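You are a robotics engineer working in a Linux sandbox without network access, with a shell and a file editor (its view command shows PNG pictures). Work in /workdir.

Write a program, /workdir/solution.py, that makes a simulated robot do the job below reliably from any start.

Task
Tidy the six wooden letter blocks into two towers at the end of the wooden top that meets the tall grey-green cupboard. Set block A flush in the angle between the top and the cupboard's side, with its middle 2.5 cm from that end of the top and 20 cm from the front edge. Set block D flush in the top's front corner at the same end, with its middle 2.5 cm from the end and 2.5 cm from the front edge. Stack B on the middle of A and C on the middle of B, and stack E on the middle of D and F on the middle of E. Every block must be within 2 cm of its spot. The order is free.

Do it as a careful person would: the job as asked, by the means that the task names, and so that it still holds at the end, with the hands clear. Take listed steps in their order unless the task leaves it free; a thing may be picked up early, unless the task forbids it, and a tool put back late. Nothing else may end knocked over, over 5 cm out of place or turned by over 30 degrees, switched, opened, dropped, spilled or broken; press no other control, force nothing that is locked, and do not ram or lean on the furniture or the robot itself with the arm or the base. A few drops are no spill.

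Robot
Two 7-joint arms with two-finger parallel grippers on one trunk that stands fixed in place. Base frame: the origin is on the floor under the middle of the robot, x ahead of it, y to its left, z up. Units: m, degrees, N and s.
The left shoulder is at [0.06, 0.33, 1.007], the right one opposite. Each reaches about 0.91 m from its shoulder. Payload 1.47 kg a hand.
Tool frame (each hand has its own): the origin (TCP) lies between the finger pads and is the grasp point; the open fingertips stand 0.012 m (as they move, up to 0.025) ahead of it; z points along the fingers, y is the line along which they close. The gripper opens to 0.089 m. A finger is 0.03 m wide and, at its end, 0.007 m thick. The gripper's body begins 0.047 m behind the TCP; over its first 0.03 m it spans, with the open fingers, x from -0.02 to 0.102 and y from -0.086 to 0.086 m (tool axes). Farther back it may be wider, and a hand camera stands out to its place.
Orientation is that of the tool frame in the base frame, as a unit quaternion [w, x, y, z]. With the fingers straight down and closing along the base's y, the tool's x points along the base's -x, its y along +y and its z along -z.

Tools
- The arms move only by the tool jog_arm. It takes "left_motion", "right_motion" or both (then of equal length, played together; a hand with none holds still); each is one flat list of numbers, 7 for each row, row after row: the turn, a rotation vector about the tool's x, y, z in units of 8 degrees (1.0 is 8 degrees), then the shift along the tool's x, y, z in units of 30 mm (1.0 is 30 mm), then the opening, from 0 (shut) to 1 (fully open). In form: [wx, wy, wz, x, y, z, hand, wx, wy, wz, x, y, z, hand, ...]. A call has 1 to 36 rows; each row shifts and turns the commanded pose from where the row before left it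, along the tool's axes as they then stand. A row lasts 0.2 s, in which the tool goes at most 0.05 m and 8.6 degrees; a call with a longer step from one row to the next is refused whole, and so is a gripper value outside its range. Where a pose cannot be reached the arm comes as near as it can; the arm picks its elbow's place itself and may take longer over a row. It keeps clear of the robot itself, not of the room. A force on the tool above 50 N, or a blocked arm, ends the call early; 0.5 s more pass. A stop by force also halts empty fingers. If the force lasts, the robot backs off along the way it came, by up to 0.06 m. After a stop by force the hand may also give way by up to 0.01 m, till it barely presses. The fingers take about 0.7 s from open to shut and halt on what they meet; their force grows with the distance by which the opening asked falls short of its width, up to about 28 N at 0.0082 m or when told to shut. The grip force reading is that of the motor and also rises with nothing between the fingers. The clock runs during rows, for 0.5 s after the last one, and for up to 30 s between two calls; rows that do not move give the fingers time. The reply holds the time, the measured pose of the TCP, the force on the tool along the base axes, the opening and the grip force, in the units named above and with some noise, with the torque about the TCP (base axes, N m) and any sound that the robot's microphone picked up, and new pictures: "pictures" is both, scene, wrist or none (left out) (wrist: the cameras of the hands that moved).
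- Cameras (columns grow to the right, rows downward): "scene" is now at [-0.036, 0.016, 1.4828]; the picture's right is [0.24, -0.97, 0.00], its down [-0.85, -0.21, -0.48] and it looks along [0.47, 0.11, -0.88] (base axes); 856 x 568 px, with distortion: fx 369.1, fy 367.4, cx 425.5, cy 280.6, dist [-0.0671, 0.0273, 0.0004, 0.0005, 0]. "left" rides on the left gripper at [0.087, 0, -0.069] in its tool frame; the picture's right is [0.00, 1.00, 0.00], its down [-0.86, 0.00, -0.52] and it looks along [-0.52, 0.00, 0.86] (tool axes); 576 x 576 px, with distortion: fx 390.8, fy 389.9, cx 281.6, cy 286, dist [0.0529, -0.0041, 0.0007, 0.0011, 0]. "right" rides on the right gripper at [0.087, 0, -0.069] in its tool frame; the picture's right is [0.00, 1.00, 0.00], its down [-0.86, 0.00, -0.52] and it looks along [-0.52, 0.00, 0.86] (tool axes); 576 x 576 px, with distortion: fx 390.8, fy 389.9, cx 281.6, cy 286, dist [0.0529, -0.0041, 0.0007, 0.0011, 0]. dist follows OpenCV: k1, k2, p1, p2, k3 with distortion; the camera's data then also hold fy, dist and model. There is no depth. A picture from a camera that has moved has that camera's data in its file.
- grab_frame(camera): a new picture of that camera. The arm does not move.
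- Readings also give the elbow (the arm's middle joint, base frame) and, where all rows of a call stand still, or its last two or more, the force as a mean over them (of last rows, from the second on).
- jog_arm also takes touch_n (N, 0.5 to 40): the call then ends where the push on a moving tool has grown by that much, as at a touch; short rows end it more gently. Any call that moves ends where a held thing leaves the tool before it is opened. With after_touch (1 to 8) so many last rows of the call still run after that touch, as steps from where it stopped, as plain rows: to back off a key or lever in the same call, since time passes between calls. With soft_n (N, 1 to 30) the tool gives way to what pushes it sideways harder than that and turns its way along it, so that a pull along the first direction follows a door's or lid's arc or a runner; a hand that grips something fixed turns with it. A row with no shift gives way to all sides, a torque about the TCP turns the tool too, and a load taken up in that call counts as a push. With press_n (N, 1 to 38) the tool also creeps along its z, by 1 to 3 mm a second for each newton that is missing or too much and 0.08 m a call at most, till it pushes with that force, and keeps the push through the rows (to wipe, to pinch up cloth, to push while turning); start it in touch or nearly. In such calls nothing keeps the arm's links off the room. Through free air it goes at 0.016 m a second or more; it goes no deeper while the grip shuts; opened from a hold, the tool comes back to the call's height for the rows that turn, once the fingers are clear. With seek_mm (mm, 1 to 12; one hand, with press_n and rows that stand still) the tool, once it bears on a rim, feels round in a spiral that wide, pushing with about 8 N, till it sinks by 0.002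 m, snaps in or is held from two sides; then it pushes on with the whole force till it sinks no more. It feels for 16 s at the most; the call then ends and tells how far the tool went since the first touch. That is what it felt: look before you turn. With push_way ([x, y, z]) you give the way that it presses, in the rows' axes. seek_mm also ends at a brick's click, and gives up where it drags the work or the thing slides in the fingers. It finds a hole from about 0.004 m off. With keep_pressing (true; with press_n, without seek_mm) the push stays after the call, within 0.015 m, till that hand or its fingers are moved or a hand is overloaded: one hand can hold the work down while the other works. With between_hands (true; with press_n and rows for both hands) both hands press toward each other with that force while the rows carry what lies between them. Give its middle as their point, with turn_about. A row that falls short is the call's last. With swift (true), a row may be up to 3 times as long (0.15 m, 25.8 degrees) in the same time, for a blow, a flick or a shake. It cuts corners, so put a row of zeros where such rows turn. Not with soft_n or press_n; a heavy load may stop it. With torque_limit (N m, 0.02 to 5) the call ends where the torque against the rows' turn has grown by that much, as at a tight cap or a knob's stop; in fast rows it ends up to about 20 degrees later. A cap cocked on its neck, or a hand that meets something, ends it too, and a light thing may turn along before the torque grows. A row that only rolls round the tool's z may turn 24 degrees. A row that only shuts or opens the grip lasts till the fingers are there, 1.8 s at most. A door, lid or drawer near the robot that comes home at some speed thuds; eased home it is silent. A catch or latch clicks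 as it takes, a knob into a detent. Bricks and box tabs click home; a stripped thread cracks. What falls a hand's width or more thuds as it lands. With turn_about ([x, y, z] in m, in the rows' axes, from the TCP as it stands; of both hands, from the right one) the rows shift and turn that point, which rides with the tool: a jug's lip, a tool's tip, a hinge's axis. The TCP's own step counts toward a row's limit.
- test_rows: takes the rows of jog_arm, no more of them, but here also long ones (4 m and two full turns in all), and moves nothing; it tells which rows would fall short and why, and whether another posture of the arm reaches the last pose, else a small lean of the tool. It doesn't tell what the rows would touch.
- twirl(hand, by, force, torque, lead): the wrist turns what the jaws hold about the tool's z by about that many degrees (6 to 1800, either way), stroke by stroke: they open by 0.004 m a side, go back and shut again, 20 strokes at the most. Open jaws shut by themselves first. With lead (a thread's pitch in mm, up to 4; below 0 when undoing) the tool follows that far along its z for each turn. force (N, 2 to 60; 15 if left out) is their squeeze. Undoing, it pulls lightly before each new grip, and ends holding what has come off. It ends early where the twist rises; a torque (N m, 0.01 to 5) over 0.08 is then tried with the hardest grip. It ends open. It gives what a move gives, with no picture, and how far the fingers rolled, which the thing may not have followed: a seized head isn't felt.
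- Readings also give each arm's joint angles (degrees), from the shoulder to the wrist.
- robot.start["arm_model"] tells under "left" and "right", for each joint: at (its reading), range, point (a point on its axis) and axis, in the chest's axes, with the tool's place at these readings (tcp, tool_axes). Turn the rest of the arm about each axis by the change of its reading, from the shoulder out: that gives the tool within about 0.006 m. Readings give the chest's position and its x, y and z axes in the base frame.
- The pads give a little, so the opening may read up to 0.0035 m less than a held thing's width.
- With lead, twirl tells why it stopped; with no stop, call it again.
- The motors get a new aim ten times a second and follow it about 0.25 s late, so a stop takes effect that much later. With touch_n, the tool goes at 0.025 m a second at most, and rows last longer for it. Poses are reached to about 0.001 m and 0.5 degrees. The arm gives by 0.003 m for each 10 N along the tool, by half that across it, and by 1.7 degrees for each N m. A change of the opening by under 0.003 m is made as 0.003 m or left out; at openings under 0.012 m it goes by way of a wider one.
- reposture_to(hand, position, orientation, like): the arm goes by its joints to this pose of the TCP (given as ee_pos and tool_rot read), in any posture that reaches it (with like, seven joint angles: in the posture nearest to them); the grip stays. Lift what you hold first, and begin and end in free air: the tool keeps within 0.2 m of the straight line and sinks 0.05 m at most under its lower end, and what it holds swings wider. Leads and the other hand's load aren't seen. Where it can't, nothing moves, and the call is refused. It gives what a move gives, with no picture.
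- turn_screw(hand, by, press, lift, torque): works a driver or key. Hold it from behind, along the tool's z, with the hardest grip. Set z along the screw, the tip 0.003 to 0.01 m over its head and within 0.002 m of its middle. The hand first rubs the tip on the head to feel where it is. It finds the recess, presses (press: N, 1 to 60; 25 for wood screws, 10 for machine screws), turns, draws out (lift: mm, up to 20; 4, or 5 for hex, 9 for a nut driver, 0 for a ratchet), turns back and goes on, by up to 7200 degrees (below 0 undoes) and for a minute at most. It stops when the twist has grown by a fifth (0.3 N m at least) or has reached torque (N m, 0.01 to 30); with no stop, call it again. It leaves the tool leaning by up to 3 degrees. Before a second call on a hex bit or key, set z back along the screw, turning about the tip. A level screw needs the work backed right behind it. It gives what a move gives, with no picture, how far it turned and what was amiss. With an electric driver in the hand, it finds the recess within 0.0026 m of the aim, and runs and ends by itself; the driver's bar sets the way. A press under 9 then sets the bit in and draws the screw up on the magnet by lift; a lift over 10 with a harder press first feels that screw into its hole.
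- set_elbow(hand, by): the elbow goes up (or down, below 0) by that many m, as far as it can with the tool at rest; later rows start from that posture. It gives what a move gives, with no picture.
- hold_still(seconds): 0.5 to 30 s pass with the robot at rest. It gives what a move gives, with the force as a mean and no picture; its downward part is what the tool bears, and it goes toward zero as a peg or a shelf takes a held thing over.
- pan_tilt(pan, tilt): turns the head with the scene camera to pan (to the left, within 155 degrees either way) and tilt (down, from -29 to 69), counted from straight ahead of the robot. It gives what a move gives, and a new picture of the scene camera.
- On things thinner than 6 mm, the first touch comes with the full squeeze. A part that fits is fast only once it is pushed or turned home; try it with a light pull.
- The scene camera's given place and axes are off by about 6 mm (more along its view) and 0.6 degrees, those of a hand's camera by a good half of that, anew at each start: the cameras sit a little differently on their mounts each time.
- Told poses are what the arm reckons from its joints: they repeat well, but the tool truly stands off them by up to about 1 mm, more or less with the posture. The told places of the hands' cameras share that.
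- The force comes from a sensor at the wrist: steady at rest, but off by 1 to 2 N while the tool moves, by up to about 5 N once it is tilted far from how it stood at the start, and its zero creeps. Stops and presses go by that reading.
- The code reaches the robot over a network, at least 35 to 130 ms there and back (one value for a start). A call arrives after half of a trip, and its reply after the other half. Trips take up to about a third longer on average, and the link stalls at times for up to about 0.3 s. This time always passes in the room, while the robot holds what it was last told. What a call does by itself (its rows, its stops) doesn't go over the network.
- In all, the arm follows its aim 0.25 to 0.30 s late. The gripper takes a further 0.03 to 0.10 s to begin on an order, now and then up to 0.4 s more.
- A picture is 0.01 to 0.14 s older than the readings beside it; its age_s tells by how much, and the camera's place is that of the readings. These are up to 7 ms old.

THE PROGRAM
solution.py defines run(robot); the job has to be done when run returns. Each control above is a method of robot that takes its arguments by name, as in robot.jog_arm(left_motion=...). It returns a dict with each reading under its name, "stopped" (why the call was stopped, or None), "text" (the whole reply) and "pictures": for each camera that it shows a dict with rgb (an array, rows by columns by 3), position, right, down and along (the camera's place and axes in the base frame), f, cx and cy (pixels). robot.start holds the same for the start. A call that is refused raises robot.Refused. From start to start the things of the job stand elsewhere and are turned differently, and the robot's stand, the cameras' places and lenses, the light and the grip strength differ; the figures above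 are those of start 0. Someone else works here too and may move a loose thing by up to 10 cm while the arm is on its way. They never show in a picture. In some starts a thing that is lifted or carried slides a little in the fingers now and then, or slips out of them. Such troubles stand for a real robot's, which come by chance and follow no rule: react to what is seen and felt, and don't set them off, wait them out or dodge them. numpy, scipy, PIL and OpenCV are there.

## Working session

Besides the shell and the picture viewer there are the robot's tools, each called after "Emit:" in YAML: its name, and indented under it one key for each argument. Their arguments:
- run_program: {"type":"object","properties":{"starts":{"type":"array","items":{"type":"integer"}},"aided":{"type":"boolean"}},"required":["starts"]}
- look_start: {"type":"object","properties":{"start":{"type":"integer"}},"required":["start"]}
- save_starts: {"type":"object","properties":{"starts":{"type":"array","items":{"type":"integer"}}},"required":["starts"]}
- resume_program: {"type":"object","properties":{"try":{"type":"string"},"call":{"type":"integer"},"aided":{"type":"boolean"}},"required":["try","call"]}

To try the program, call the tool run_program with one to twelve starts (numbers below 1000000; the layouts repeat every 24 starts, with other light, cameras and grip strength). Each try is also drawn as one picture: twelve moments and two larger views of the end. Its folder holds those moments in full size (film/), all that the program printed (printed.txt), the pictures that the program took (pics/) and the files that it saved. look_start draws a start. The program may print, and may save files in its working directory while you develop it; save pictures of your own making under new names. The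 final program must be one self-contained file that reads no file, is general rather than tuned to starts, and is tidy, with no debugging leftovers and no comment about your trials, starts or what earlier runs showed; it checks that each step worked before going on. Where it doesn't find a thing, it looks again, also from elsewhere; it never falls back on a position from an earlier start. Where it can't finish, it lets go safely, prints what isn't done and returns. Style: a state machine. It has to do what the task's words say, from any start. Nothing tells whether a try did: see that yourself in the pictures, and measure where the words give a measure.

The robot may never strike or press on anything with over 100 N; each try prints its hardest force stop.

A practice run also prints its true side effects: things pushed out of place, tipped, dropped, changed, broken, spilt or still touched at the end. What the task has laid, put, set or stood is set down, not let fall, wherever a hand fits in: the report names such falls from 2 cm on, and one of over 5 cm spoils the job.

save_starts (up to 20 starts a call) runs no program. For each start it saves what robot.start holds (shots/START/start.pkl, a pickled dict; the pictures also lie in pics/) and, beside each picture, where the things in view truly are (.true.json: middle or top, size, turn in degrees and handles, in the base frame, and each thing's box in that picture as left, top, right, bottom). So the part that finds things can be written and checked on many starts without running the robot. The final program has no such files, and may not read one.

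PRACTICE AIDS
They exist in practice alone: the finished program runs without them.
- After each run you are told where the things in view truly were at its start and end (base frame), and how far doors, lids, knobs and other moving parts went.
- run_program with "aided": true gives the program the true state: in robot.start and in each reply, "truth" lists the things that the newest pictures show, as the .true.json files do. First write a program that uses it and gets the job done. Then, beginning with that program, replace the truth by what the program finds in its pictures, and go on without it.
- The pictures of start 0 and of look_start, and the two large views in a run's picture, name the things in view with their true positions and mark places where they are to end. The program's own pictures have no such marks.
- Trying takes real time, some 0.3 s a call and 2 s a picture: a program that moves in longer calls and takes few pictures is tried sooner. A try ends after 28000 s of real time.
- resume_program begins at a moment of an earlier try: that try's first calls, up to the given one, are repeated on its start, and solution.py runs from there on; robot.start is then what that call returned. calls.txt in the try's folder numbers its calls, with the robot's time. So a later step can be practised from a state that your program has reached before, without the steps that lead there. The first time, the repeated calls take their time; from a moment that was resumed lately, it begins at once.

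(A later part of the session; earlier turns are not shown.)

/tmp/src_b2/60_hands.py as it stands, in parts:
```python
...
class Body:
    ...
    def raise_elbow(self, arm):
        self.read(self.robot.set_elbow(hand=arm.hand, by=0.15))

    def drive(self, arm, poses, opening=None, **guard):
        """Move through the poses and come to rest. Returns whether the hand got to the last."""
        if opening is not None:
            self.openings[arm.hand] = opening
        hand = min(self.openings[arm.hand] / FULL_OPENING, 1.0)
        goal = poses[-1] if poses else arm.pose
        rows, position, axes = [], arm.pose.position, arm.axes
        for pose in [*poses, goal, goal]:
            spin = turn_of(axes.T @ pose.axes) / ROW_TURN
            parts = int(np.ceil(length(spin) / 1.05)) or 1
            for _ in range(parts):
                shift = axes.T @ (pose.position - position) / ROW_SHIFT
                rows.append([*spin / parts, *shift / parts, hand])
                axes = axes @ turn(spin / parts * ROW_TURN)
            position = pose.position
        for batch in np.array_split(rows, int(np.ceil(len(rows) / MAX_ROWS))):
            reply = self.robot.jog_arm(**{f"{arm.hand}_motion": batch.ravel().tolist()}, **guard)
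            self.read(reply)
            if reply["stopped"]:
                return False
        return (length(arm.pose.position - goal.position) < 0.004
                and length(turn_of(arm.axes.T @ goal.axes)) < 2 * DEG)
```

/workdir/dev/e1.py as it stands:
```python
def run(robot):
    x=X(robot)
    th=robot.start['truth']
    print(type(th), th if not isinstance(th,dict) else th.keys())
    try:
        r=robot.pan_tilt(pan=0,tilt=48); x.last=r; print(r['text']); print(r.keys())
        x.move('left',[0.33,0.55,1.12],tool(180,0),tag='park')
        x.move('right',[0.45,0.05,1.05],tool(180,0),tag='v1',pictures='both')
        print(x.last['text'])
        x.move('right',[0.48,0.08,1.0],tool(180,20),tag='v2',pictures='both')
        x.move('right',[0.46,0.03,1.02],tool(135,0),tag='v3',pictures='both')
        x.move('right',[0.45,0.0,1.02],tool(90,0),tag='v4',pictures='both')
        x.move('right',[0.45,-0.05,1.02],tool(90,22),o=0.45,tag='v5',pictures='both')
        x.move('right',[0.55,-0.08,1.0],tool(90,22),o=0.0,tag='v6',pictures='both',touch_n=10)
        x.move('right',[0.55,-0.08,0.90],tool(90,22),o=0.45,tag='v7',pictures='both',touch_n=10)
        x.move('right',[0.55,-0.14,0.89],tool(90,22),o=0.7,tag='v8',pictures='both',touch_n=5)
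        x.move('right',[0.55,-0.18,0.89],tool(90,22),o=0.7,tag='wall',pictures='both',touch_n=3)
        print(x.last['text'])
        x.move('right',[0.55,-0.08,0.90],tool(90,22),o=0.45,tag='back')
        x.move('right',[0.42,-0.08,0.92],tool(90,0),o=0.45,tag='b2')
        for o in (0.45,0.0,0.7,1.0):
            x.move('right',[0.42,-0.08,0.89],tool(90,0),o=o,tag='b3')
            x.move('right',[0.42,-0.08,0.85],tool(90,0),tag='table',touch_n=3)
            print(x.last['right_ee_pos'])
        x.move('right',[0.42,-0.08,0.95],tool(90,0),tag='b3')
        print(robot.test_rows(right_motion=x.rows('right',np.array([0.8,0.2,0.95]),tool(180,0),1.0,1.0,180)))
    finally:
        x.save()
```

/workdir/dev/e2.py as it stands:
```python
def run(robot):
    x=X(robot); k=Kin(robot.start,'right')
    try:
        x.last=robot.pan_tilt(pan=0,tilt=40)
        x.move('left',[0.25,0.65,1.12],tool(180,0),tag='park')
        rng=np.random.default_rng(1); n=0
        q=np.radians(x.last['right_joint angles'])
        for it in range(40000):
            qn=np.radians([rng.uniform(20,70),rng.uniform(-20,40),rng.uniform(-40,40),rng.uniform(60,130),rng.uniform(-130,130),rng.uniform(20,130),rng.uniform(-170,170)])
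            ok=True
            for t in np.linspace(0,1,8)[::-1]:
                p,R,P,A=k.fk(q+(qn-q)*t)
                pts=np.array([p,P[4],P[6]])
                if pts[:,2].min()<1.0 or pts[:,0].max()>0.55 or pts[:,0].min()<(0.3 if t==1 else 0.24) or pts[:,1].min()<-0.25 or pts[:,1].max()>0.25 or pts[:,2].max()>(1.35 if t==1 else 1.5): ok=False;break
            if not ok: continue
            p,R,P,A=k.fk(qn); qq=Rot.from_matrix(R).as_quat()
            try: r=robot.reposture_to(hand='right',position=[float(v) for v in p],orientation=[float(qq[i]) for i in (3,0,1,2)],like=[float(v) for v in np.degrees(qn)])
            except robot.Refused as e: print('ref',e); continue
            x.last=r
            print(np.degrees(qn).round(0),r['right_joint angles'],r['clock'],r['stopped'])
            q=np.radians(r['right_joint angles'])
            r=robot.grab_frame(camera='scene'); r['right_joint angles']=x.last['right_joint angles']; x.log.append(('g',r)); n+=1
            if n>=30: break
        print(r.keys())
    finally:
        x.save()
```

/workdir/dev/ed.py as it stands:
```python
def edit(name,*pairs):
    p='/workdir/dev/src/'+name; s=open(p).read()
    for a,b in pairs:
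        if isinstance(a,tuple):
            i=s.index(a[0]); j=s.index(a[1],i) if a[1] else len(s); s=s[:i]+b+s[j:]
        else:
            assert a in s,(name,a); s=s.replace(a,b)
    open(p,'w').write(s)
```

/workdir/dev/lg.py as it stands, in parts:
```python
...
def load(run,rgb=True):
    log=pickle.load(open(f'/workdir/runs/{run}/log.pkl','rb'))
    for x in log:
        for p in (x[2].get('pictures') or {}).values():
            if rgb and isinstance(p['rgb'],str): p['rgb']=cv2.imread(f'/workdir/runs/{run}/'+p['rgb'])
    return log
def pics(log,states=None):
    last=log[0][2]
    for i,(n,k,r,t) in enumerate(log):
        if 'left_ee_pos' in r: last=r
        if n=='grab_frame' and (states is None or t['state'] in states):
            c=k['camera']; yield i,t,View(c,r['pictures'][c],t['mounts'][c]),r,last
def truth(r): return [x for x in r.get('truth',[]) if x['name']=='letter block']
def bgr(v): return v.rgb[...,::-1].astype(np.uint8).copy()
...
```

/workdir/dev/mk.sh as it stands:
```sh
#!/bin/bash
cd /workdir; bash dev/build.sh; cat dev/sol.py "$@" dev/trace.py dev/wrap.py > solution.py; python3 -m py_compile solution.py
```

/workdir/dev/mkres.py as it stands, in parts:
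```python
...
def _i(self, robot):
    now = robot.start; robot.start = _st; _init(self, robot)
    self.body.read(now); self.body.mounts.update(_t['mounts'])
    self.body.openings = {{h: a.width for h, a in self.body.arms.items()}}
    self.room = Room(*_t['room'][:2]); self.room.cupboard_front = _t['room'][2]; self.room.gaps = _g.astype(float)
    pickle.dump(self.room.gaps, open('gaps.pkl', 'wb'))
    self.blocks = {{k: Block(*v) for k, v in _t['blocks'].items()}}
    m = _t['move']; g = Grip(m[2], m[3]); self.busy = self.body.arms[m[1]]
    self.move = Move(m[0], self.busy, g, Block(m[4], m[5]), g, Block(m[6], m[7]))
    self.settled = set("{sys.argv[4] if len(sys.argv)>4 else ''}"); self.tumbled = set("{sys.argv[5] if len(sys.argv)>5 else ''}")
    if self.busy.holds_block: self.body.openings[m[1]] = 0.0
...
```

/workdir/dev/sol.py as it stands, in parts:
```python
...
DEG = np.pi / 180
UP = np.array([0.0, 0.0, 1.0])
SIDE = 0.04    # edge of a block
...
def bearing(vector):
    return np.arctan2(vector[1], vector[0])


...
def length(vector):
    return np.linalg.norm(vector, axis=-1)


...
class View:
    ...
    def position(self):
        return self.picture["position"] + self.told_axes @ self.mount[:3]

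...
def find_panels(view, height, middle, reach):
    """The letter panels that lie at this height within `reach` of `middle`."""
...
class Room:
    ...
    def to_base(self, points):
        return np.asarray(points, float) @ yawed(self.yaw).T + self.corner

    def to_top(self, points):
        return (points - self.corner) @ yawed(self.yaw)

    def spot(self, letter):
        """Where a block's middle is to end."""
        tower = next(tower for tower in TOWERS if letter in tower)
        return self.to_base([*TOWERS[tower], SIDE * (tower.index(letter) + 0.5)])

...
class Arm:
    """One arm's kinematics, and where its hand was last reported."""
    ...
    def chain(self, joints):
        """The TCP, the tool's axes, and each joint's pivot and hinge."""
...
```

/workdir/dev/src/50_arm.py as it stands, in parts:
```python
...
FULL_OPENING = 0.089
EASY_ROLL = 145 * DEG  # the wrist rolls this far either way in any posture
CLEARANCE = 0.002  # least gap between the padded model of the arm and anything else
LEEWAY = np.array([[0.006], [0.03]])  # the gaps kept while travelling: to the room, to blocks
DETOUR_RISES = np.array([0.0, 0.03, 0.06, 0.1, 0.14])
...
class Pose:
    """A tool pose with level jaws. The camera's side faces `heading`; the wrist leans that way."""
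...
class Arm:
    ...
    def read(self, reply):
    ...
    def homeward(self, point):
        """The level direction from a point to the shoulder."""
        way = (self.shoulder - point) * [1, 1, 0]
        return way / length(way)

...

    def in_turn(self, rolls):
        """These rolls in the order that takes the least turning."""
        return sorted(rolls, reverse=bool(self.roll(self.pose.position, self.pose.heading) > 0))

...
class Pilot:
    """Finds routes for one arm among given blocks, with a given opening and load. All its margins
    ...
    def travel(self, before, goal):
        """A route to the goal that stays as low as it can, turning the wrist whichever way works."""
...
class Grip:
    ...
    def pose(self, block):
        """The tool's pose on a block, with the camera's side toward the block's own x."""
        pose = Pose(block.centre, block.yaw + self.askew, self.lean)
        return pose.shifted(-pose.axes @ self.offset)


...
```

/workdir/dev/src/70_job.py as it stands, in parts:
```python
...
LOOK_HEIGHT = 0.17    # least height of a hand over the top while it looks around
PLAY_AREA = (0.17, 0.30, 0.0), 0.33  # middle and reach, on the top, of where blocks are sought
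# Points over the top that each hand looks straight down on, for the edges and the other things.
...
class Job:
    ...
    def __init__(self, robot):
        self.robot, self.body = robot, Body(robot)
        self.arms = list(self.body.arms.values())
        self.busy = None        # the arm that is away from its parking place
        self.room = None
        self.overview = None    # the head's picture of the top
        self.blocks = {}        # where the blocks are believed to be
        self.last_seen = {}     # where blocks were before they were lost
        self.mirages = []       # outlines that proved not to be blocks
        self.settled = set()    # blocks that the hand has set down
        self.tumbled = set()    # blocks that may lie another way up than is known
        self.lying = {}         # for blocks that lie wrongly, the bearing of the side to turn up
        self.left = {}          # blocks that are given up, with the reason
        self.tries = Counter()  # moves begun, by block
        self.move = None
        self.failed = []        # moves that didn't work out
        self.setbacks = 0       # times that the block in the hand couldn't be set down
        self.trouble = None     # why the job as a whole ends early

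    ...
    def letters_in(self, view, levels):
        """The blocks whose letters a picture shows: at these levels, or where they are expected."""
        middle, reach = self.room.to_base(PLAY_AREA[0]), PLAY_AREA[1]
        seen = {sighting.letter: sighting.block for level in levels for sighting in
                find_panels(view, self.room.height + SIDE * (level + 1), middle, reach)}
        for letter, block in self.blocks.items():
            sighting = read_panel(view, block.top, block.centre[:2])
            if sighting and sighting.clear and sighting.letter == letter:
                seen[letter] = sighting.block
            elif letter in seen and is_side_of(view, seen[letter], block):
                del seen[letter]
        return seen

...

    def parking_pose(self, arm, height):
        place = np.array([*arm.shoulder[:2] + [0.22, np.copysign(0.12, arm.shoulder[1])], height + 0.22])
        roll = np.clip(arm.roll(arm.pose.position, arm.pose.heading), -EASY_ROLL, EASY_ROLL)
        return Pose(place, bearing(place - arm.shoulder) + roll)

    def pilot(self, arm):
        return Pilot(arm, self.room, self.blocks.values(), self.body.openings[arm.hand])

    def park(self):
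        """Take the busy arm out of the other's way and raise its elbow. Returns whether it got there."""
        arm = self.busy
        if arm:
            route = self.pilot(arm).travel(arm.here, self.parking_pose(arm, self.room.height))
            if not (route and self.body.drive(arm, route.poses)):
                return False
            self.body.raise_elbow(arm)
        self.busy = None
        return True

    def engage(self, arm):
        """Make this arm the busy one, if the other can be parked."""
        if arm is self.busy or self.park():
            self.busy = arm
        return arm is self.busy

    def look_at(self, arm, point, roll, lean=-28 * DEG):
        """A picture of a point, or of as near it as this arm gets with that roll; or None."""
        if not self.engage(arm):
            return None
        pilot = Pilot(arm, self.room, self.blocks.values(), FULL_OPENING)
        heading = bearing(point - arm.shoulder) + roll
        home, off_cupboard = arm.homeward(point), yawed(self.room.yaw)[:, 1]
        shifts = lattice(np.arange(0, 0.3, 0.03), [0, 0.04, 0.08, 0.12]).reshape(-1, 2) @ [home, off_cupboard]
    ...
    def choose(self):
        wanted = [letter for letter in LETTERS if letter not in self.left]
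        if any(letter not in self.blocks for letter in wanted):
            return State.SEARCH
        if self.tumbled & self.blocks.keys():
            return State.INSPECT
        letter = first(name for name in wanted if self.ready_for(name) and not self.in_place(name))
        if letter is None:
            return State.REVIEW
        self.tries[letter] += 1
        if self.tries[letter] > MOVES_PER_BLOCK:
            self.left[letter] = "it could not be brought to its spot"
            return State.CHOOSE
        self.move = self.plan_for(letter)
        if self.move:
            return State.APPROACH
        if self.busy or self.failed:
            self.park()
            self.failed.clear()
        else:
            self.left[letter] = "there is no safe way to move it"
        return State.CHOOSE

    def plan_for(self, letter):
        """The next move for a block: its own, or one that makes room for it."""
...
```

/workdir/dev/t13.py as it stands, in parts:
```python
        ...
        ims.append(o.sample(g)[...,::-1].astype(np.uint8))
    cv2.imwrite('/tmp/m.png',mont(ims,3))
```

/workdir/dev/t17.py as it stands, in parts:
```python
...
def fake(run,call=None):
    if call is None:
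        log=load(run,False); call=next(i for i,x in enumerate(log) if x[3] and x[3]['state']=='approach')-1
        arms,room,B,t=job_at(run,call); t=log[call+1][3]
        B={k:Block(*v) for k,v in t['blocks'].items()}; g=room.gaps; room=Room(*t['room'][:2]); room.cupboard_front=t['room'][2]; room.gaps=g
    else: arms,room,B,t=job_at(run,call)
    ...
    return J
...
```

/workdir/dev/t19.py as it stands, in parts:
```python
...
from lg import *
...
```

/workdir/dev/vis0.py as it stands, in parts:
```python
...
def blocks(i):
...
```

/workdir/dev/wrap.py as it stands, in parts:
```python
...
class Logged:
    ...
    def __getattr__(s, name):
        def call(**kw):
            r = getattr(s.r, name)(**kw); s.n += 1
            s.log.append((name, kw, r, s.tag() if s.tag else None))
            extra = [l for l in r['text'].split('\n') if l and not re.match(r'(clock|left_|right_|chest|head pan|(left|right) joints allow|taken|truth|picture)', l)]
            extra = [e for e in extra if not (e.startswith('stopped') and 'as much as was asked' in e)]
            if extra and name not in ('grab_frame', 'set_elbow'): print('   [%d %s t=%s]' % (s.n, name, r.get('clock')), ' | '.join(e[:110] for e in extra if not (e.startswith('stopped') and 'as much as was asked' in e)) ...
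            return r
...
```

```bash
cd /workdir/dev; export OMP_NUM_THREADS=1; python3 t19.py 022 | sed 's/array//' | cut -c1-150; cat > a1.py <<'E'
from lg import *
from t17 import fake, show
log=load('022_start43',False)
for i in (0,6,38,48,56,75,99,127,147,158,169,186):
    last=[x[2] for x in log[:i+1] if 'left_ee_pos' in x[2]][-1]
    print(i,np.round(last['left_joint angles']).astype(int),np.round(last['right_joint angles']).astype(int),np.array(last['right_ee_pos']).round(2),np.array(last['right_elbow']).round(2))
J=fake('022_start43',147); print({k:J.room.to_top(b.centre).round(3) for k,b in J.blocks.items()})
print(np.degrees(J.arms[1].limits).round())
log=load('022_start46')
ims=[]
for i,t,v,r,last in pics(log):
    if i in (81,99,101,103):
        print(i,[(x['centre'],x.get('tilt')) for x in truth(r)],{k:b[0].round(3) for k,b in t['blocks'].items()})
        im=bgr(v); cv2.putText(im,f"{i} {t['state']}",(5,25),0,0.8,(0,0,255),2); ims.append(cv2.resize(im,(450,450)))
cv2.imwrite('/tmp/m.png',np.hstack(ims))
E
python3 a1.py | cut -c1-420
```

```text
022_start40 75 carry D lean 13 rows 27 src [0.073 0.413] tool [0.141 0.24  0.101] lies (([0.141, 0.29 , 0.019]), 0)
022_start40 91 carry D lean 13 rows 20 src [0.141 0.291] tool [0.11  0.102 0.076] lies (([0.159, 0.134, 0.019]), 0)
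022_start42 77 carry D lean 0 rows 25 src [0.074 0.432] tool [0.109 0.433 0.099] lies (([0.14 , 0.446, 0.02 ]), 90)
022_start43 56 carry A lean 26 rows 17 src [0.221 0.13 ] tool [0.202 0.041 0.084] lies (([0.181, 0.029, 0.02 ]), 90)
022_start43 80 carry A lean 26 rows 9 src [0.179 0.031] tool [0.13  0.137 0.074] lies (([0.159, 0.069, 0.02 ]), 90)
022_start43 106 carry A lean -57 rows 27 src [0.158 0.07 ] tool [0.139 0.08  0.13 ] lies (([0.158, 0.071, 0.02 ]), 90)
022_start43 215 carry E lean 13 rows 18 src [0.196 0.305] tool [0.07  0.068 0.116] lies (([0.106, 0.096, 0.02 ]), 0)
022_start46 78 carry D lean 0 rows 22 src [0.072 0.432] tool [0.028 0.03  0.092] lies (([0.085, 0.071, 0.02 ]), 90)
022_start46 166 carry D lean 0 rows 12 src [0.16 0.13] tool [0.052 0.05  0.094] lies (([0.095, 0.09 , 0.02 ]), 0)
022_start46 197 carry E lean 0 rows 18 src [0.209 0.324] tool [0.186 0.26  0.11 ] lies (([0.209, 0.329, 0.02 ]), 0)
022_start47 66 carry B lean 26 rows 16 src [0.186 0.257] tool [0.182 0.206 0.106] lies (([0.202, 0.237, 0.02 ]), 0)
022_start47 130 carry D lean 13 rows 25 src [0.074 0.442] tool [0.1   0.094 0.076] lies (([0.16 , 0.144, 0.02 ]), 0)
022_start49 54 carry B lean 26 rows 15 src [0.193 0.274] tool [0.201 0.038 0.118] lies (([0.209, 0.112, 0.02 ]), 0)
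022_start49 85 carry B lean 0 rows 7 src [0.208 0.111] tool [0.212 0.131 0.097] lies (([0.209, 0.109, 0.02 ]), 0)
022_start49 123 carry C lean 40 rows 17 src [0.089 0.271] tool [0.191 0.155 0.148] lies (([0.168, 0.238, 0.02 ]), 90)
022_start49 188 carry E lean 26 rows 23 src [0.204 0.364] tool [0.021 0.028 0.117] lies (([0.08 , 0.076, 0.02 ]), 0)
022_start51 87 carry C lean -13 rows 18 src [0.082 0.284] tool [0.1   0.223 0.09 ] lies (([0.097, 0.264, 0.019]), 0)
022_start51 115 carry D lean 26 rows 23 src [0.072 0.452] tool [0.074 0.422 0.103] lies (([0.092, 0.438, 0.019]), 0)
022_start51 144 carry E lean -38 rows 19 src [0.205 0.361] tool [0.175 0.285 0.107] lies (([0.193, 0.424, 0.019]), 90)
0 [-45 -14  -2 108   0  87 134] [  58  -19  -19  106   -6   93 -140] [ 0.37 -0.12  1.15] [ 0.05 -0.38  1.3 ]
6 [-36 -46   5 139   3  87 121] [  58  -29  -12  114   -6   95 -133] [ 0.3  -0.12  1.15] [ 0.02 -0.42  1.29]
38 [-55 -12  35 116  27  66 -70] [-14 -46  -9 138  -7  87  58] [ 0.28 -0.45  1.06] [-0.11 -0.3   1.25]
48 [ 21  48  28  64 -58  51  65] [-14 -46  -9 138  -7  87  58] [ 0.28 -0.45  1.06] [-0.11 -0.3   1.25]
56 [-18 -46  -6 138  -5  88  39] [ 24  49  -6  53 -21  84 -74] [ 0.71 -0.18  0.93] [ 0.29 -0.23  1.16]
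75 [-18 -46  -6 138  -5  88  39] [   6   19   15   79   -5   83 -138] [ 0.6  -0.16  1.06] [ 0.2  -0.3   1.27]
99 [-18 -46  -6 138  -5  88  39] [ -11   16   36   85  -10   82 -138] [ 0.58 -0.16  1.06] [ 0.19 -0.32  1.28]
127 [-22 -45  -4 137  -3  88  46] [ -37   35   79   83  -34   90 -123] [ 0.58 -0.16  1.06] [ 0.23 -0.39  1.24]
147 [ -33   56   99   79  -57  104 -112] [-174   50  159  136  -16   91 -125] [ 0.28 -0.45  1.07] [-0.13 -0.37  1.23]
158 [ 17  60  39  51 -15  40 151] [-174   50  159  136  -16   91 -125] [ 0.28 -0.45  1.07] [-0.13 -0.37  1.23]
169 [ 26  55  32  47 -50  76  74] [-174   50  159  136  -16   91 -125] [ 0.28 -0.45  1.07] [-0.13 -0.37  1.23]
186 [-29 -45   0 137   0  88 145] [-126  -27  139   76    2   70   52] [ 0.66 -0.12  1.07] [ 0.19 -0.21  1.25]
{'F': array([0.084, 0.306, 0.02 ]), 'D': array([0.074, 0.396, 0.02 ]), 'E': array([0.197, 0.305, 0.02 ]), 'B': array([0.181, 0.2  , 0.02 ]), 'C': array([0.074, 0.216, 0.02 ]), 'A': array([0.16 , 0.365, 0.02 ])}
[[-169. -110. -169.    3. -169.  -89. -169.]
 [ 169.  112.  169.  175.  169.  172.  169.]]
81 [([0.605, -0.2, 0.87], 0), ([0.606, -0.201, 0.91], 0), ([0.605, -0.202, 0.95], 0), ([0.49, -0.153, 0.87], 90), ([0.615, 0.099, 0.87], 0), ([0.471, 0.09, 0.87], 0)] {'F': array([0.473, 0.105, 0.87 ]), 'E': array([0.616, 0.098, 0.87 ]), 'B': array([ 0.605, -0.2  ,  0.91 ]), 'A': array([ 0.606, -0.202,  0.87 ]), 'C': array([ 0.605, -0.201,  0.95 ])}
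99 [([0.605, -0.2, 0.87], 0), ([0.606, -0.201, 0.91], 0), ([0.605, -0.202, 0.95], 0), ([0.49, -0.153, 0.87], 90), ([0.615, 0.099, 0.87], 0), ([0.471, 0.09, 0.87], 0)] {'F': array([ 0.463, -0.193,  0.91 ]), 'E': array([0.616, 0.098, 0.87 ]), 'B': array([ 0.605, -0.2  ,  0.91 ]), 'A': array([ 0.606, -0.202,  0.87 ]), 'C': array([ 0.605, -0.201,  0.95 ]), 'D': array([ 0.489, -0.153,  0.87 ])}
101 [([0.605, -0.2, 0.87], 0), ([0.606, -0.201, 0.91], 0), ([0.605, -0.202, 0.95], 0), ([0.49, -0.153, 0.87], 90), ([0.615, 0.099, 0.87], 0), ([0.471, 0.09, 0.87], 0)] {'E': array([0.616, 0.098, 0.87 ]), 'B': array([ 0.605, -0.2  ,  0.91 ]), 'A': array([ 0.606, -0.202,  0.87 ]), 'C': array([ 0.605, -0.201,  0.95 ]), 'D': array([ 0.489, -0.153,  0.87 ])}
103 [([0.605, -0.2, 0.87], 0), ([0.606, -0.201, 0.91], 0), ([0.605, -0.202, 0.95], 0), ([0.49, -0.153, 0.87], 90), ([0.615, 0.099, 0.87], 0), ([0.471, 0.09, 0.87], 0)] {'E': array([0.616, 0.098, 0.87 ]), 'B': array([ 0.605, -0.2  ,  0.91 ]), 'A': array([ 0.606, -0.202,  0.87 ]), 'C': array([ 0.605, -0.201,  0.95 ]), 'D': array([ 0.489, -0.153,  0.87 ])}
```

View /tmp/m.png

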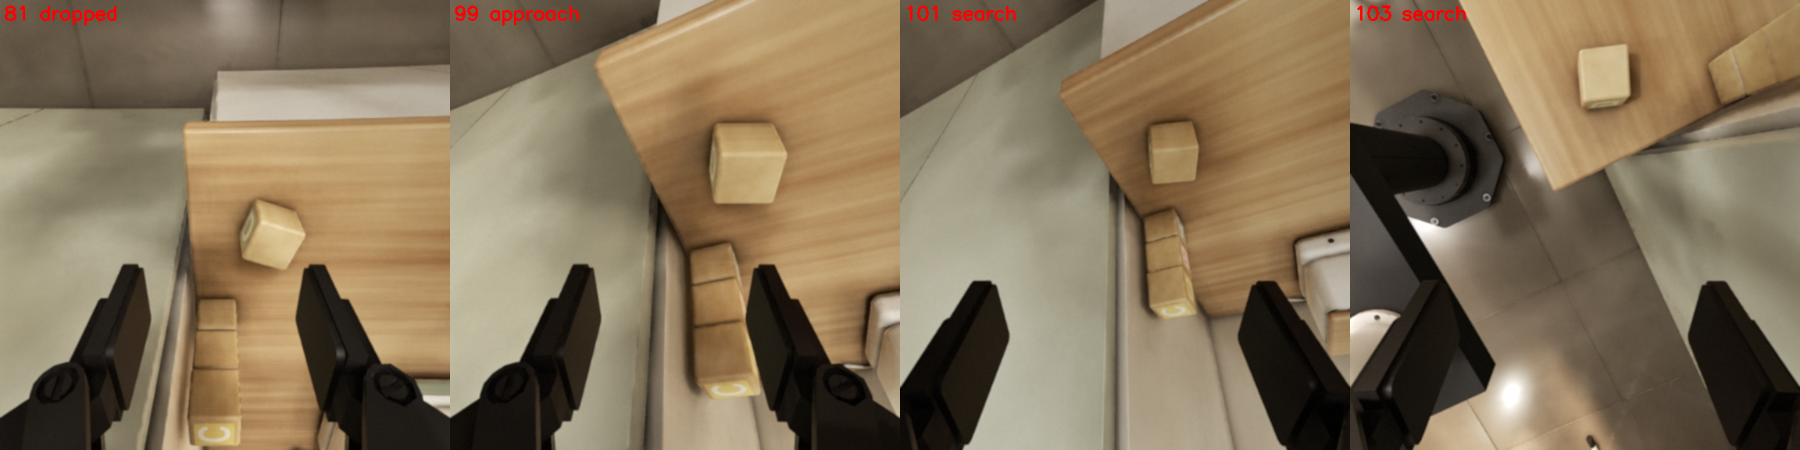

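```bash
cd /workdir/dev; export OMP_NUM_THREADS=1; cat > a1.py <<'E'
from lg import *
import os
n=0;tot=0
for run in sorted(os.listdir('/workdir/runs')):
    if run<'014' or run.startswith('020') or not os.path.exists(f'/workdir/runs/{run}/log.pkl'): continue
    log=load(run,False); tot+=1; out=[]
    for i,(nm,k,r,t) in enumerate(log):
        if nm=='set_elbow':
            j=np.round(r[k['hand']+'_joint angles']).astype(int)
            if abs(j[2])>45 or j[1]>0: out.append('%d%s %s'%(i,k['hand'][0],j[:3].tolist()+j[4:5].tolist()))
    if out: n+=1; print(run,len(log),*out)
print(n,tot)
E
python3 a1.py | cut -c1-250
```

```text
014_start5 111 110l [-140, 65, 145, -32]
015_start13 160 159r [-171, 51, 157, -17]
015_start7 114 113l [-163, 54, 153, -21]
016_start18 190 189l [-142, 64, 146, -31]
016_start21 90 89l [127, 48, -165, 11]
018_start23 146 68l [-172, 50, 158, -17] 145l [-126, 74, 143, -38]
019_start24 110 109l [-138, 66, 145, -33]
019_start29 265 114l [-173, 50, 159, -16] 134l [-172, 50, 158, -17] 147l [-175, 49, 160, -15] 167l [-174, 50, 159, -16] 192l [-124, 76, 144, -39]
019_start33 175 128l [-171, 51, 158, -17]
019_start35 106 105l [-148, 59, 148, -28]
022_start40 143 96l [-171, 51, 157, -17]
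022_start42 171 170l [-172, 51, 158, -17]
022_start43 261 129r [-175, 50, 160, -15] 209r [-175, 50, 160, -15] 222r [-173, 50, 158, -16]
022_start44 114 113l [-137, 67, 145, -34]
022_start46 238 139r [-172, 50, 158, -17] 153r [-175, 50, 159, -16] 173r [-173, 50, 158, -16] 237l [-157, 56, 151, -24]
022_start48 109 108l [-161, 54, 153, -22]
022_start49 231 193l [-172, 50, 158, -17]
022_start51 244 120r [-176, 50, 160, -15] 167r [-173, 50, 158, -16] 197r [-171, 51, 157, -17]
022_start53 110 109l [-146, 62, 147, -29]
19 51
```

```bash
cd /workdir/dev; export OMP_NUM_THREADS=1; cat > a1.py <<'E'
from lg import *
log=load('022_start43',False); a=Arm('right',log[0][2])
for j4 in (90,95,100,105,110):
  for j7 in (0,):
    best=min((abs(a.chain(np.radians([0,0,0,j4,0,j6,j7]))[1][2,2]+1),j6) for j6 in range(40,130))
    tcp,ax,p,h=a.chain(np.radians([0,0,0,j4,0,best[1],j7])); print(j4,best[1],(tcp-a.shoulder).round(3),(p[3]-a.shoulder).round(3))
for i,(n,k,r,t) in enumerate(log):
    if n=='set_elbow': print(i,r['text'][:0],r['stopped'],r['clock'])
print(log[129][2]['text'][:1500])
import os
# how twisted is the upper arm when a move is chosen
S=[]
for run in sorted(os.listdir('/workdir/runs')):
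    if not run.startswith('022'): continue
    log=load(run,False); out=[]
    for i in range(1,len(log)):
        t=log[i][3]
        if t['state']=='approach' and log[i-1][3]['state']!='approach':
            last=[x[2] for x in log[:i] if 'left_ee_pos' in x[2]][-1]; h=t['move'][1]; j=np.round(last[h+'_joint angles']).astype(int); out.append('%s%d/%d'%(h[0],j[1],j[2]))
    print(run,*out)
E
python3 a1.py | cut -c1-250
```

```text
90 90 [0.471 0.    0.124] [0.053 0.    0.293]
95 85 [0.477 0.    0.094] [0.053 0.    0.293]
100 80 [0.479 0.    0.063] [0.053 0.    0.293]
105 75 [0.479 0.    0.032] [0.053 0.    0.293]
110 70 [0.477 0.    0.002] [0.053 0.    0.293]
6  None 6.7
8  None 11.6
24  None 49.5
50  None 113.1
101  None 272.8
111  None 297.9
129  None 357.9
182  None 571.3
209  None 682.6
220  None 711.5
222  None 743.6
260  None 842.5
clock: 357.9
left_ee_pos: [0.281, 0.4508, 1.0683]
left_tool_rot: [0.001, 0.812, 0.584, 0.0]
left_wrist_force: [0.0, 0.4, -0.1]
left_wrist_torque: [-0.05, 0.02, 0.01]
left_grip_width: 0.06
left_grip_force: 0.0
left_joint angles: [-22.4, -45.0, -4.1, 137.2, -2.8, 87.8, 46.3]
left_elbow: [-0.0989, 0.269, 1.251]
right_ee_pos: [0.2801, -0.4495, 1.0698]
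right_tool_rot: [-0.001, 0.527, 0.85, -0.001]
right_wrist_force: [-0.3, 0.2, -0.2]
right_wrist_torque: [-0.03, -0.05, -0.01]
right_grip_width: 0.0889
right_grip_force: 0.1
right_joint angles: [-174.9, 49.5, 159.6, 136.4, -15.4, 91.3, -125.2]
right_elbow: [-0.1282, -0.3649, 1.2349]
right hand out of reach, approached as far as the arm can: row 1
chest position: [0.0, 0.0001, 1.0068]
chest axes: [[1.0, 0.0, 0.0], [0.0, 1.0, -0.0001], [0.0, 0.0001, 1.0]]
head pan, tilt: [0.0, 47.9]
022_start40 l-53/32 l-51/124 l-50/122 l-45/123 l-40/85 r7/65 r-24/40 r-55/8
022_start42 l-31/-12 l50/1 l42/6 l41/5 l-16/43 l-14/51 l17/121 l-41/145 l-42/142
022_start43 l-12/35 r-46/-9 r19/15 l-46/-6 l-45/-4 l56/99 l60/39 l55/32 r-27/139 r-47/132 l-45/0 l39/-18 l46/3
022_start44 l52/143 l49/64 l46/63 l36/104 l44/67 l36/63 l63/98
022_start45 l-57/52 l-61/100 l-58/99 l-55/101 l-26/130 l32/65
022_start46 l-33/-19 l51/3 r-46/-11 r32/-2 r-26/50 l-10/26 l-45/-3 l29/6 l45/80 l40/31 l23/34 l54/69
022_start47 l-13/24 r-47/-14 r45/-1 l32/-4 r-63/-34 r54/-58 l-47/-10 l43/-32 l46/-23 l45/-1
022_start48 l-52/36 l-49/115 l-48/113 l-44/115 l-23/129 l-22/125
022_start49 l-28/-5 l41/7 l36/53 l37/52 l49/6 l43/14 l4/-8 l14/24 l-53/114 l37/71 r-11/-5 r10/16
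022_start51 l-2/-8 r-46/-6 r57/35 r30/28 r52/38 r32/30 r49/46 l30/70 l60/49 l-45/-2 l-47/-13 l40/39 l50/33
022_start52 l-53/37 l33/25 l31/24 l31/22 l15/-4 l12/26
022_start53 l46/137 l52/52 l49/51 l45/57 l60/86 l57/87
```

```bash
cd /workdir/dev; cp -r src /tmp/src_b3; cat > /tmp/e.py <<'E'
import sys; sys.path.insert(0,'/workdir/dev')
from ed import edit
edit('70_job.py',
(("    def parking_pose(","    def engage("),
'''    def parking_pose(self, arm, height):
        place = arm.shoulder[:2] + [0.22, np.copysign(0.12, arm.shoulder[1])]
        return arm.hanging_at(np.array([*place, height + 0.22]))

    def pilot(self, arm):
        return Pilot(arm, self.room, self.blocks.values(), self.body.openings[arm.hand])

    def go_to(self, arm, pose):
        """Returns whether the hand got there."""
        route = self.pilot(arm).travel(arm.here, pose)
        return bool(route) and self.body.drive(arm, route.poses)

    def straighten(self):
        """Work twists the upper arm. Where that stands upright, it can be turned back on the spot."""
        arm = self.busy
        if arm and abs(arm.joints[2]) > 45 * DEG:
            outward = -arm.homeward(self.room.to_base(OPEN_AIR))
            if self.go_to(arm, arm.hanging_at(arm.shoulder + outward * UPRIGHT_REACH + UP * 0.06)):
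                self.body.raise_elbow(arm)
                self.body.untwist(arm)

    def park(self):
        """Take the busy arm out of the other's way and raise its elbow. Returns whether it got there."""
        if self.busy:
            self.straighten()
            if not self.go_to(self.busy, self.parking_pose(self.busy, self.room.height)):
                return False
            self.body.raise_elbow(self.busy)
        self.busy = None
        return True

'''),
("        self.move = self.plan_for(letter)\n","        self.straighten()\n        self.move = self.plan_for(letter)\n"),
("PLAY_AREA = (0.17","OPEN_AIR = (0.10, 0.35, 0.0)         # over this point of the top either arm has room all round\nPLAY_AREA = (0.17"),
(("        seen = {sighting.letter: sighting.block for level","        for letter, block in self.blocks.items():\n            sighting"),
'''        seen = {}
        for level in levels:
            for sighting in find_panels(view, self.room.height + SIDE * (level + 1), middle, reach):
                supported = any(map(sighting.block.above, self.blocks.values()))
                if level == 0 or supported and sighting.letter not in self.blocks:
                    seen[sighting.letter] = sighting.block
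'''))
edit('50_arm.py',
("EASY_ROLL = 145 * DEG  # the wrist rolls this far either way in any posture\n",
 "EASY_ROLL = 145 * DEG  # the wrist rolls this far either way in any posture\nUPRIGHT_REACH = 0.48   # with the hand hanging this far from the shoulder, the upper arm stands upright\n"),
("    def in_turn(",
'''    def hanging_at(self, place):
        """A pose with the fingers straight down, and the wrist rolled much as it is now."""
        roll = np.clip(self.roll(self.pose.position, self.pose.heading), -EASY_ROLL, EASY_ROLL)
        return Pose(place, bearing(place - self.shoulder) + roll)

    def in_turn('''))
edit('60_hands.py',
("    def drive(",
'''    def untwist(self, arm):
        """Turn an upright upper arm about itself, back to the middle of its range."""
        like = np.degrees([bearing(arm.pose.position - arm.shoulder), 0, 0, *arm.joints[3:]])
        *xyz, w = Rotation.from_matrix(arm.axes).as_quat().tolist()
        with suppress(self.robot.Refused):
            self.read(self.robot.reposture_to(hand=arm.hand, position=arm.pose.position.tolist(),
                                              orientation=[w, *xyz], like=like.tolist()))

    def drive('''))
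E
python3 /tmp/e.py; python3 - <<'E'
s=open('wrap.py').read()
s=s.replace("            r = getattr(s.r, name)(**kw); s.n += 1\n","""            try: r = getattr(s.r, name)(**kw); s.n += 1
            except s.Refused as e: print('   REFUSED', name, str(e)[:150]); raise
            if name == 'reposture_to': h = kw['hand']; print('   [%d untwist %s %s>%s %.0fs]' % (s.n, h[0], [round(x) for x in s.log[-1][2][h + '_joint angles'][:3]], [round(x) for x in r[h + '_joint angles'][:3]], r['clock'] - s.log[-1][2]['clock']))
""")
open('wrap.py','w').write(s)
E
python3 mkres.py 022_start43 186 CHOOSE AB; cd ..; bash dev/mk.sh dev/x_resume.py; sed -n 186,187p runs/022_start43/calls.txt; grep -n "self.busy = self.body" dev/x_resume.py | cut -c1-120; sed -i 's/self.busy = self.body.arms\[m\[1\]\]/self.busy = self.body.arms["right"]/' dev/x_resume.py; bash dev/mk.sh dev/x_resume.py
```

```text
186 598.2 s grab_frame
187 634.8 s jog_arm
12:    m = _t['move']; g = Grip(m[2], m[3]); self.busy = self.body.arms[m[1]]
```

Emit:
resume_program:
  try: "022_start43"
  call: 185
  aided: true

```text
start 43: the program ran to its end; ended at 896 s after 112 calls; force stops 0; side effects: none; picture: runs/023_start43/film.png
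truly, at the start (base frame, m): letter block middle [0.7, 0.173, 0.87], turned 90.0 degrees; letter block middle [0.688, -0.023, 0.87], turned 5.0 degrees; letter block middle [0.58, -0.007, 0.87], turned 90.0 degrees; letter block middle [0.58, 0.173, 0.87], turned 90.0 degrees; letter block middle [0.703, 0.082, 0.87], turned -131.0 degrees; letter block middle [0.59, 0.083, 0.87], turned 90.0 degrees; bath thermometer power button middle [0.59, 0.695, 0.875], slid to -0.0 (shut 0.0, open 0.002); bath thermometer middle [0.59, 0.736, 0.862], turned 90.0 degrees; fresh nappy middle [0.6, 0.53, 0.861]
truly, at the end (base frame, m): letter block middle [0.706, -0.196, 0.87], turned 114.0 degrees; letter block middle [0.705, -0.196, 0.91], turned 20.0 degrees; letter block middle [0.706, -0.195, 0.95], turned 12.0 degrees; letter block middle [0.531, -0.196, 0.87], turned 93.0 degrees; letter block middle [0.531, -0.197, 0.91], turned 180.0 degrees; letter block middle [0.532, -0.197, 0.95], turned 90.0 degrees; linen cupboard door middle [0.638, -0.484, 1.07], turned to 0.0 degrees (shut 0.0, open 100.0); fresh nappy middle [0.6, 0.53, 0.861]; used nappy middle [0.61, 0.35, 0.877]
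truly, parts that move: bath thermometer power button slides from 0 (shut) to 2 (open) mm: -0 at the start, -0 to -0 on the way, -0 at the end; linen cupboard door turns from 0 (shut) to 100 (open) degrees: 0 at the start, 0 to 0 on the way, 0 at the end; wipes warmer power button slides from 0 (shut) to 2 (open) mm: -0 at the start, -0 to -0 on the way, -0 at the end; wipes warmer lid turns from 0 (shut) to 105 (open) degrees: -0 at the start, -0 to -0 on the way, -0 at the end; baby scale tare button slides from 0 (shut) to 2 (open) mm: -0 at the start, -0 to -0 on the way, -0 at the end; cleaning cupboard door turns from 0 (shut) to 100 (open) degrees: 0 at the start, 0 to 0 on the way, 0 at the end
0 find_top>CHOOSE
0 choose>SEARCH
6 search>CHOOSE
   [9 untwist r [-103, 0, 142]>[-102, 0, 142] 4s]
9 C:r l33 h-180>102 
   [23 untwist r [-99, 0, 139]>[-99, 0, 139] 4s]
23 D:r l13 h-90>-90 
   [36 untwist r [-51, -5, 88]>[-8, 0, 48] 2s]
36 E:l l13 h-131>180 
   [39 untwist r [-8, 0, 48]>[-8, 0, 48] 2s]
   [47 jog_arm t=746.9] heard: thud | stopped in row 14 (left hand): the held thing left the tool; the commanded pose is now the measured one
47 carry>DROPPED
50 dropped>CHOOSE
50 choose>INSPECT
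60 inspect {} 0
   [63 untwist r [-45, 12, 92]>[26, 0, 14] 2s]
63 E:r l0 h161>180 
   [70 jog_arm t=802.1] stopped in row 2 (right hand): the held thing left the tool; the commanded pose is now the measured one
70 set_down>DROPPED
73 dropped>CHOOSE
73 choose>SEARCH
75 search>CHOOSE
75 choose>INSPECT
83 inspect {} 0
83 E:r l13 h-83>-90 
94 F:r l13 h180>180 
Both towers stand.
cpu 79
```

```bash
cd /workdir/dev; export OMP_NUM_THREADS=1; cat > a1.py <<'E'
from lg import *
log=load('023_start43',False)
for i,(n,k,r,t) in enumerate(log):
    if n=='reposture_to':
        print(i,k); print('  before',log[i-2][2]['right_joint angles'],log[i-1][2]['right_joint angles']); print('  after',r['right_joint angles'],r['right_ee_pos'],r['stopped'],[l for l in r['text'].split('\n') if not l.startswith(('left_','right_','chest','head','clock','truth'))])
E
python3 a1.py | cut -c1-400
```

```text
9 {'hand': 'right', 'position': [0.4286, -0.0223, 1.0667], 'orientation': [-0.0010001010153040761, 0.7140721249271104, 0.7000707107128533, -0.0010001010153040761], 'like': [39.8623596680718, 0.0, 0.0, 100.3, 0.2, 79.6, -49.2]}
  before [-102.7, -0.3, 142.4, 100.3, 0.2, 79.6, -49.2] [-102.7, -0.3, 142.4, 100.3, 0.2, 79.6, -49.2]
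  after [-102.5, -0.2, 142.3, 100.3, 0.2, 79.6, -49.2] [0.4284, -0.0224, 1.0667] None []
23 {'hand': 'right', 'position': [0.4281, -0.0214, 1.0669], 'orientation': [0.0009997995602802317, 0.42791421179993916, 0.9038188024933294, 0.0], 'like': [39.983017375972494, 0.0, 0.0, 100.4, 0.0, 79.4, -89.4]}
  before [-99.3, -0.2, 139.3, 100.4, 0.0, 79.4, -89.3] [-99.3, -0.2, 139.3, 100.4, 0.0, 79.4, -89.4]
  after [-99.2, -0.2, 139.2, 100.4, 0.0, 79.4, -89.4] [0.4281, -0.0215, 1.0669] None []
36 {'hand': 'right', 'position': [0.4278, -0.0216, 1.0671], 'orientation': [-0.0009997171200768651, 0.8417618151047204, -0.5398472448415071, 0.0009997171200768651], 'like': [39.98773614314332, 0.0, 0.0, 100.50000000000001, 5.5, 79.5, 101.1]}
  before [-58.8, -26.4, 81.8, 99.5, 26.2, 84.9, 85.2] [-51.2, -5.4, 87.9, 100.5, 5.5, 79.5, 101.1]
  after [-8.1, 0.1, 48.0, 100.4, 0.1, 79.4, 105.4] [0.4283, -0.0216, 1.0673] None []
39 {'hand': 'right', 'position': [0.4282, -0.0217, 1.0671], 'orientation': [0.0020000300006750168, 0.8410126152838446, -0.5410081151825922, 0.0020000300006750168], 'like': [39.947916841881096, 0.0, 0.0, 100.1, -0.6, 79.8, 105.9]}
  before [-7.9, 0.5, 48.1, 100.1, -0.6, 79.8, 105.9] [-7.9, 0.4, 48.1, 100.1, -0.6, 79.8, 105.9]
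  after [-7.9, 0.4, 48.1, 100.1, -0.6, 79.8, 105.9] [0.4282, -0.0217, 1.0671] None []
63 {'hand': 'right', 'position': [0.4281, -0.0229, 1.0679], 'orientation': [-0.0029998905059947607, -0.007999708015986028, 0.9999635019982535, 0.0], 'like': [39.8456133596597, 0.0, 0.0, 99.8, -11.9, 81.1, -131.7]}
  before [-38.3, 33.2, 100.1, 98.1, -32.4, 88.9, -116.3] [-45.2, 12.0, 92.5, 99.8, -11.9, 81.1, -131.7]
  after [26.3, 0.2, 13.5, 100.0, 0.0, 80.0, -141.1] [0.4283, -0.0234, 1.0683] None []
```

```bash
cd /workdir; cat dev/sol.py > solution.py; cat >> solution.py <<'E'

def run(robot):
    r = robot.start; h = 'right'
    p0 = np.array(r['right_ee_pos']); q = list(r['right_tool_rot']); j0 = list(r['right_joint angles'])
    out = p0 - [0.06, -0.33, p0[2]]; out /= length(out); print(j0)
    def go(p, like, name):
        t = go.t
        try: r = robot.reposture_to(hand=h, position=list(map(float, p)), orientation=q, like=list(map(float, like)))
        except robot.Refused as e: print(name, 'refused', str(e)[:200]); return
        go.t = r['clock']; print(name, np.round(r['right_joint angles']).tolist(), round(r['clock'] - t, 1), r['stopped'])
    go.t = r['clock']
    for d, j2 in ((0.02, 4), (0.05, 10), (-0.02, -4), (-0.05, -10), (-0.1, -20), (0.0, 0)):
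        go(p0 + out * d, [40, j2, 0, j0[3] - j2, 0, j0[5], j0[6]], 'to %.2f' % d)
        go(p0 + out * 0.04, [-135, -8, 165, 92, 0, j0[5], j0[6]], '   back')
        go(p0, j0, '   back')
E
grep -n "" runs/023_start43/calls.txt | sed -n '1,3p;190,196p'
```

```text
1:1 1.6 s jog_arm
2:2 1.6 s grab_frame
3:3 3.2 s jog_arm
190:190 616.5 s jog_arm
191:191 616.6 s grab_frame
192:192 622.1 s jog_arm
193:193 623.0 s set_elbow
194:194 626.6 s reposture_to
195:195 659.1 s jog_arm
196:196 659.1 s grab_frame
```

Emit:
resume_program:
  try: "023_start43"
  call: 193
  aided: true

```text
start 43: the program ran to its end; ended at 673 s after 18 calls; force stops 0; side effects: none; picture: runs/024_start43/film.png
truly, at the start (base frame, m): letter block middle [0.7, 0.173, 0.87], turned 90.0 degrees; letter block middle [0.688, -0.023, 0.87], turned 5.0 degrees; letter block middle [0.58, -0.007, 0.87], turned 90.0 degrees; letter block middle [0.58, 0.173, 0.87], turned 90.0 degrees; letter block middle [0.703, 0.082, 0.87], turned -131.0 degrees; letter block middle [0.59, 0.083, 0.87], turned 90.0 degrees; bath thermometer power button middle [0.59, 0.695, 0.875], slid to -0.0 (shut 0.0, open 0.002); bath thermometer middle [0.59, 0.736, 0.862], turned 90.0 degrees; fresh nappy middle [0.6, 0.53, 0.861]
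truly, at the end (base frame, m): letter block middle [0.706, -0.196, 0.87], turned 114.0 degrees; letter block middle [0.706, -0.196, 0.91], turned 20.0 degrees; letter block middle [0.58, -0.007, 0.87], turned 90.0 degrees; letter block middle [0.58, 0.173, 0.87], turned 90.0 degrees; letter block middle [0.703, 0.082, 0.87], turned -131.0 degrees; letter block middle [0.59, 0.083, 0.87], turned 90.0 degrees; fresh nappy middle [0.6, 0.53, 0.861]; used nappy middle [0.61, 0.35, 0.877]; bath thermometer power button middle [0.59, 0.695, 0.875], slid to -0.0 (shut 0.0, open 0.002)
truly, parts that move: bath thermometer power button slides from 0 (shut) to 2 (open) mm: -0 at the start, -0 to -0 on the way, -0 at the end; wipes warmer lid turns from 0 (shut) to 105 (open) degrees: -0 at the start, -0 to -0 on the way, -0 at the end; wipes warmer power button slides from 0 (shut) to 2 (open) mm: -0 at the start, -0 to -0 on the way, -0 at the end; linen cupboard door turns from 0 (shut) to 100 (open) degrees: 0 at the start, 0 to 0 on the way, 0 at the end
[-102.7, -0.3, 142.4, 100.3, 0.2, 79.6, -49.2]
to 0.02 [34.0, 4.0, 6.0, 96.0, -0.0, 80.0, -49.0] 3.6 None
   back [-121.0, -9.0, 159.0, 91.0, 3.0, 81.0, -51.0] 3.9 None
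   back [-101.0, -0.0, 141.0, 100.0, 0.0, 80.0, -50.0] 1.5 None
to 0.05 [37.0, 10.0, 3.0, 88.0, -0.0, 82.0, -48.0] 3.4 None
   back [-122.0, -9.0, 160.0, 90.0, 3.0, 82.0, -51.0] 3.9 None
   back [-96.0, 0.0, 136.0, 101.0, 0.0, 79.0, -49.0] 1.3 None
to -0.02 [36.0, -4.0, 4.0, 105.0, 0.0, 79.0, -49.0] 3.4 None
   back [-122.0, -9.0, 160.0, 90.0, 3.0, 82.0, -51.0] 3.9 None
   back [-103.0, -0.0, 143.0, 100.0, 0.0, 80.0, -49.0] 1.3 None
to -0.05 [38.0, -10.0, 2.0, 111.0, 0.0, 79.0, -49.0] 3.6 None
   back [-121.0, -9.0, 159.0, 90.0, 3.0, 82.0, -51.0] 3.9 None
   back [-118.0, -0.0, 158.0, 100.0, 0.0, 80.0, -49.0] 1.3 None
to -0.10 [39.0, -19.0, 1.0, 120.0, 0.0, 79.0, -50.0] 3.9 None
   back [-121.0, -9.0, 159.0, 90.0, 3.0, 82.0, -52.0] 4.0 None
   back [-118.0, -0.0, 158.0, 100.0, 0.0, 80.0, -49.0] 1.3 None
to 0.00 [-118.0, -0.0, 158.0, 100.0, 0.0, 80.0, -49.0] 3.8 None
   back [-118.0, -9.0, 156.0, 90.0, 4.0, 82.0, -52.0] 1.0 None
   back [-115.0, 0.0, 155.0, 101.0, 0.0, 79.0, -49.0] 1.3 None
```

```bash
cd /workdir/dev; python3 - <<'E'
from ed import edit
edit('60_hands.py',
(("    def untwist(","    def drive("),
'''    def untwist(self, arm):
        """Turn an upright upper arm about itself to the middle of its range, and tip it back a little."""
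        place = arm.pose.position + 0.05 * arm.homeward(arm.pose.position)
        like = np.degrees([bearing(place - arm.shoulder), -10 * DEG, 0, *arm.joints[3:]])
        *xyz, w = Rotation.from_matrix(arm.axes).as_quat().tolist()
        with suppress(self.robot.Refused):
            self.read(self.robot.reposture_to(hand=arm.hand, position=place.tolist(),
                                              orientation=[w, *xyz], like=like.tolist()))

'''))
E
cd ..; bash dev/mk.sh
```

```text
(no output)
```

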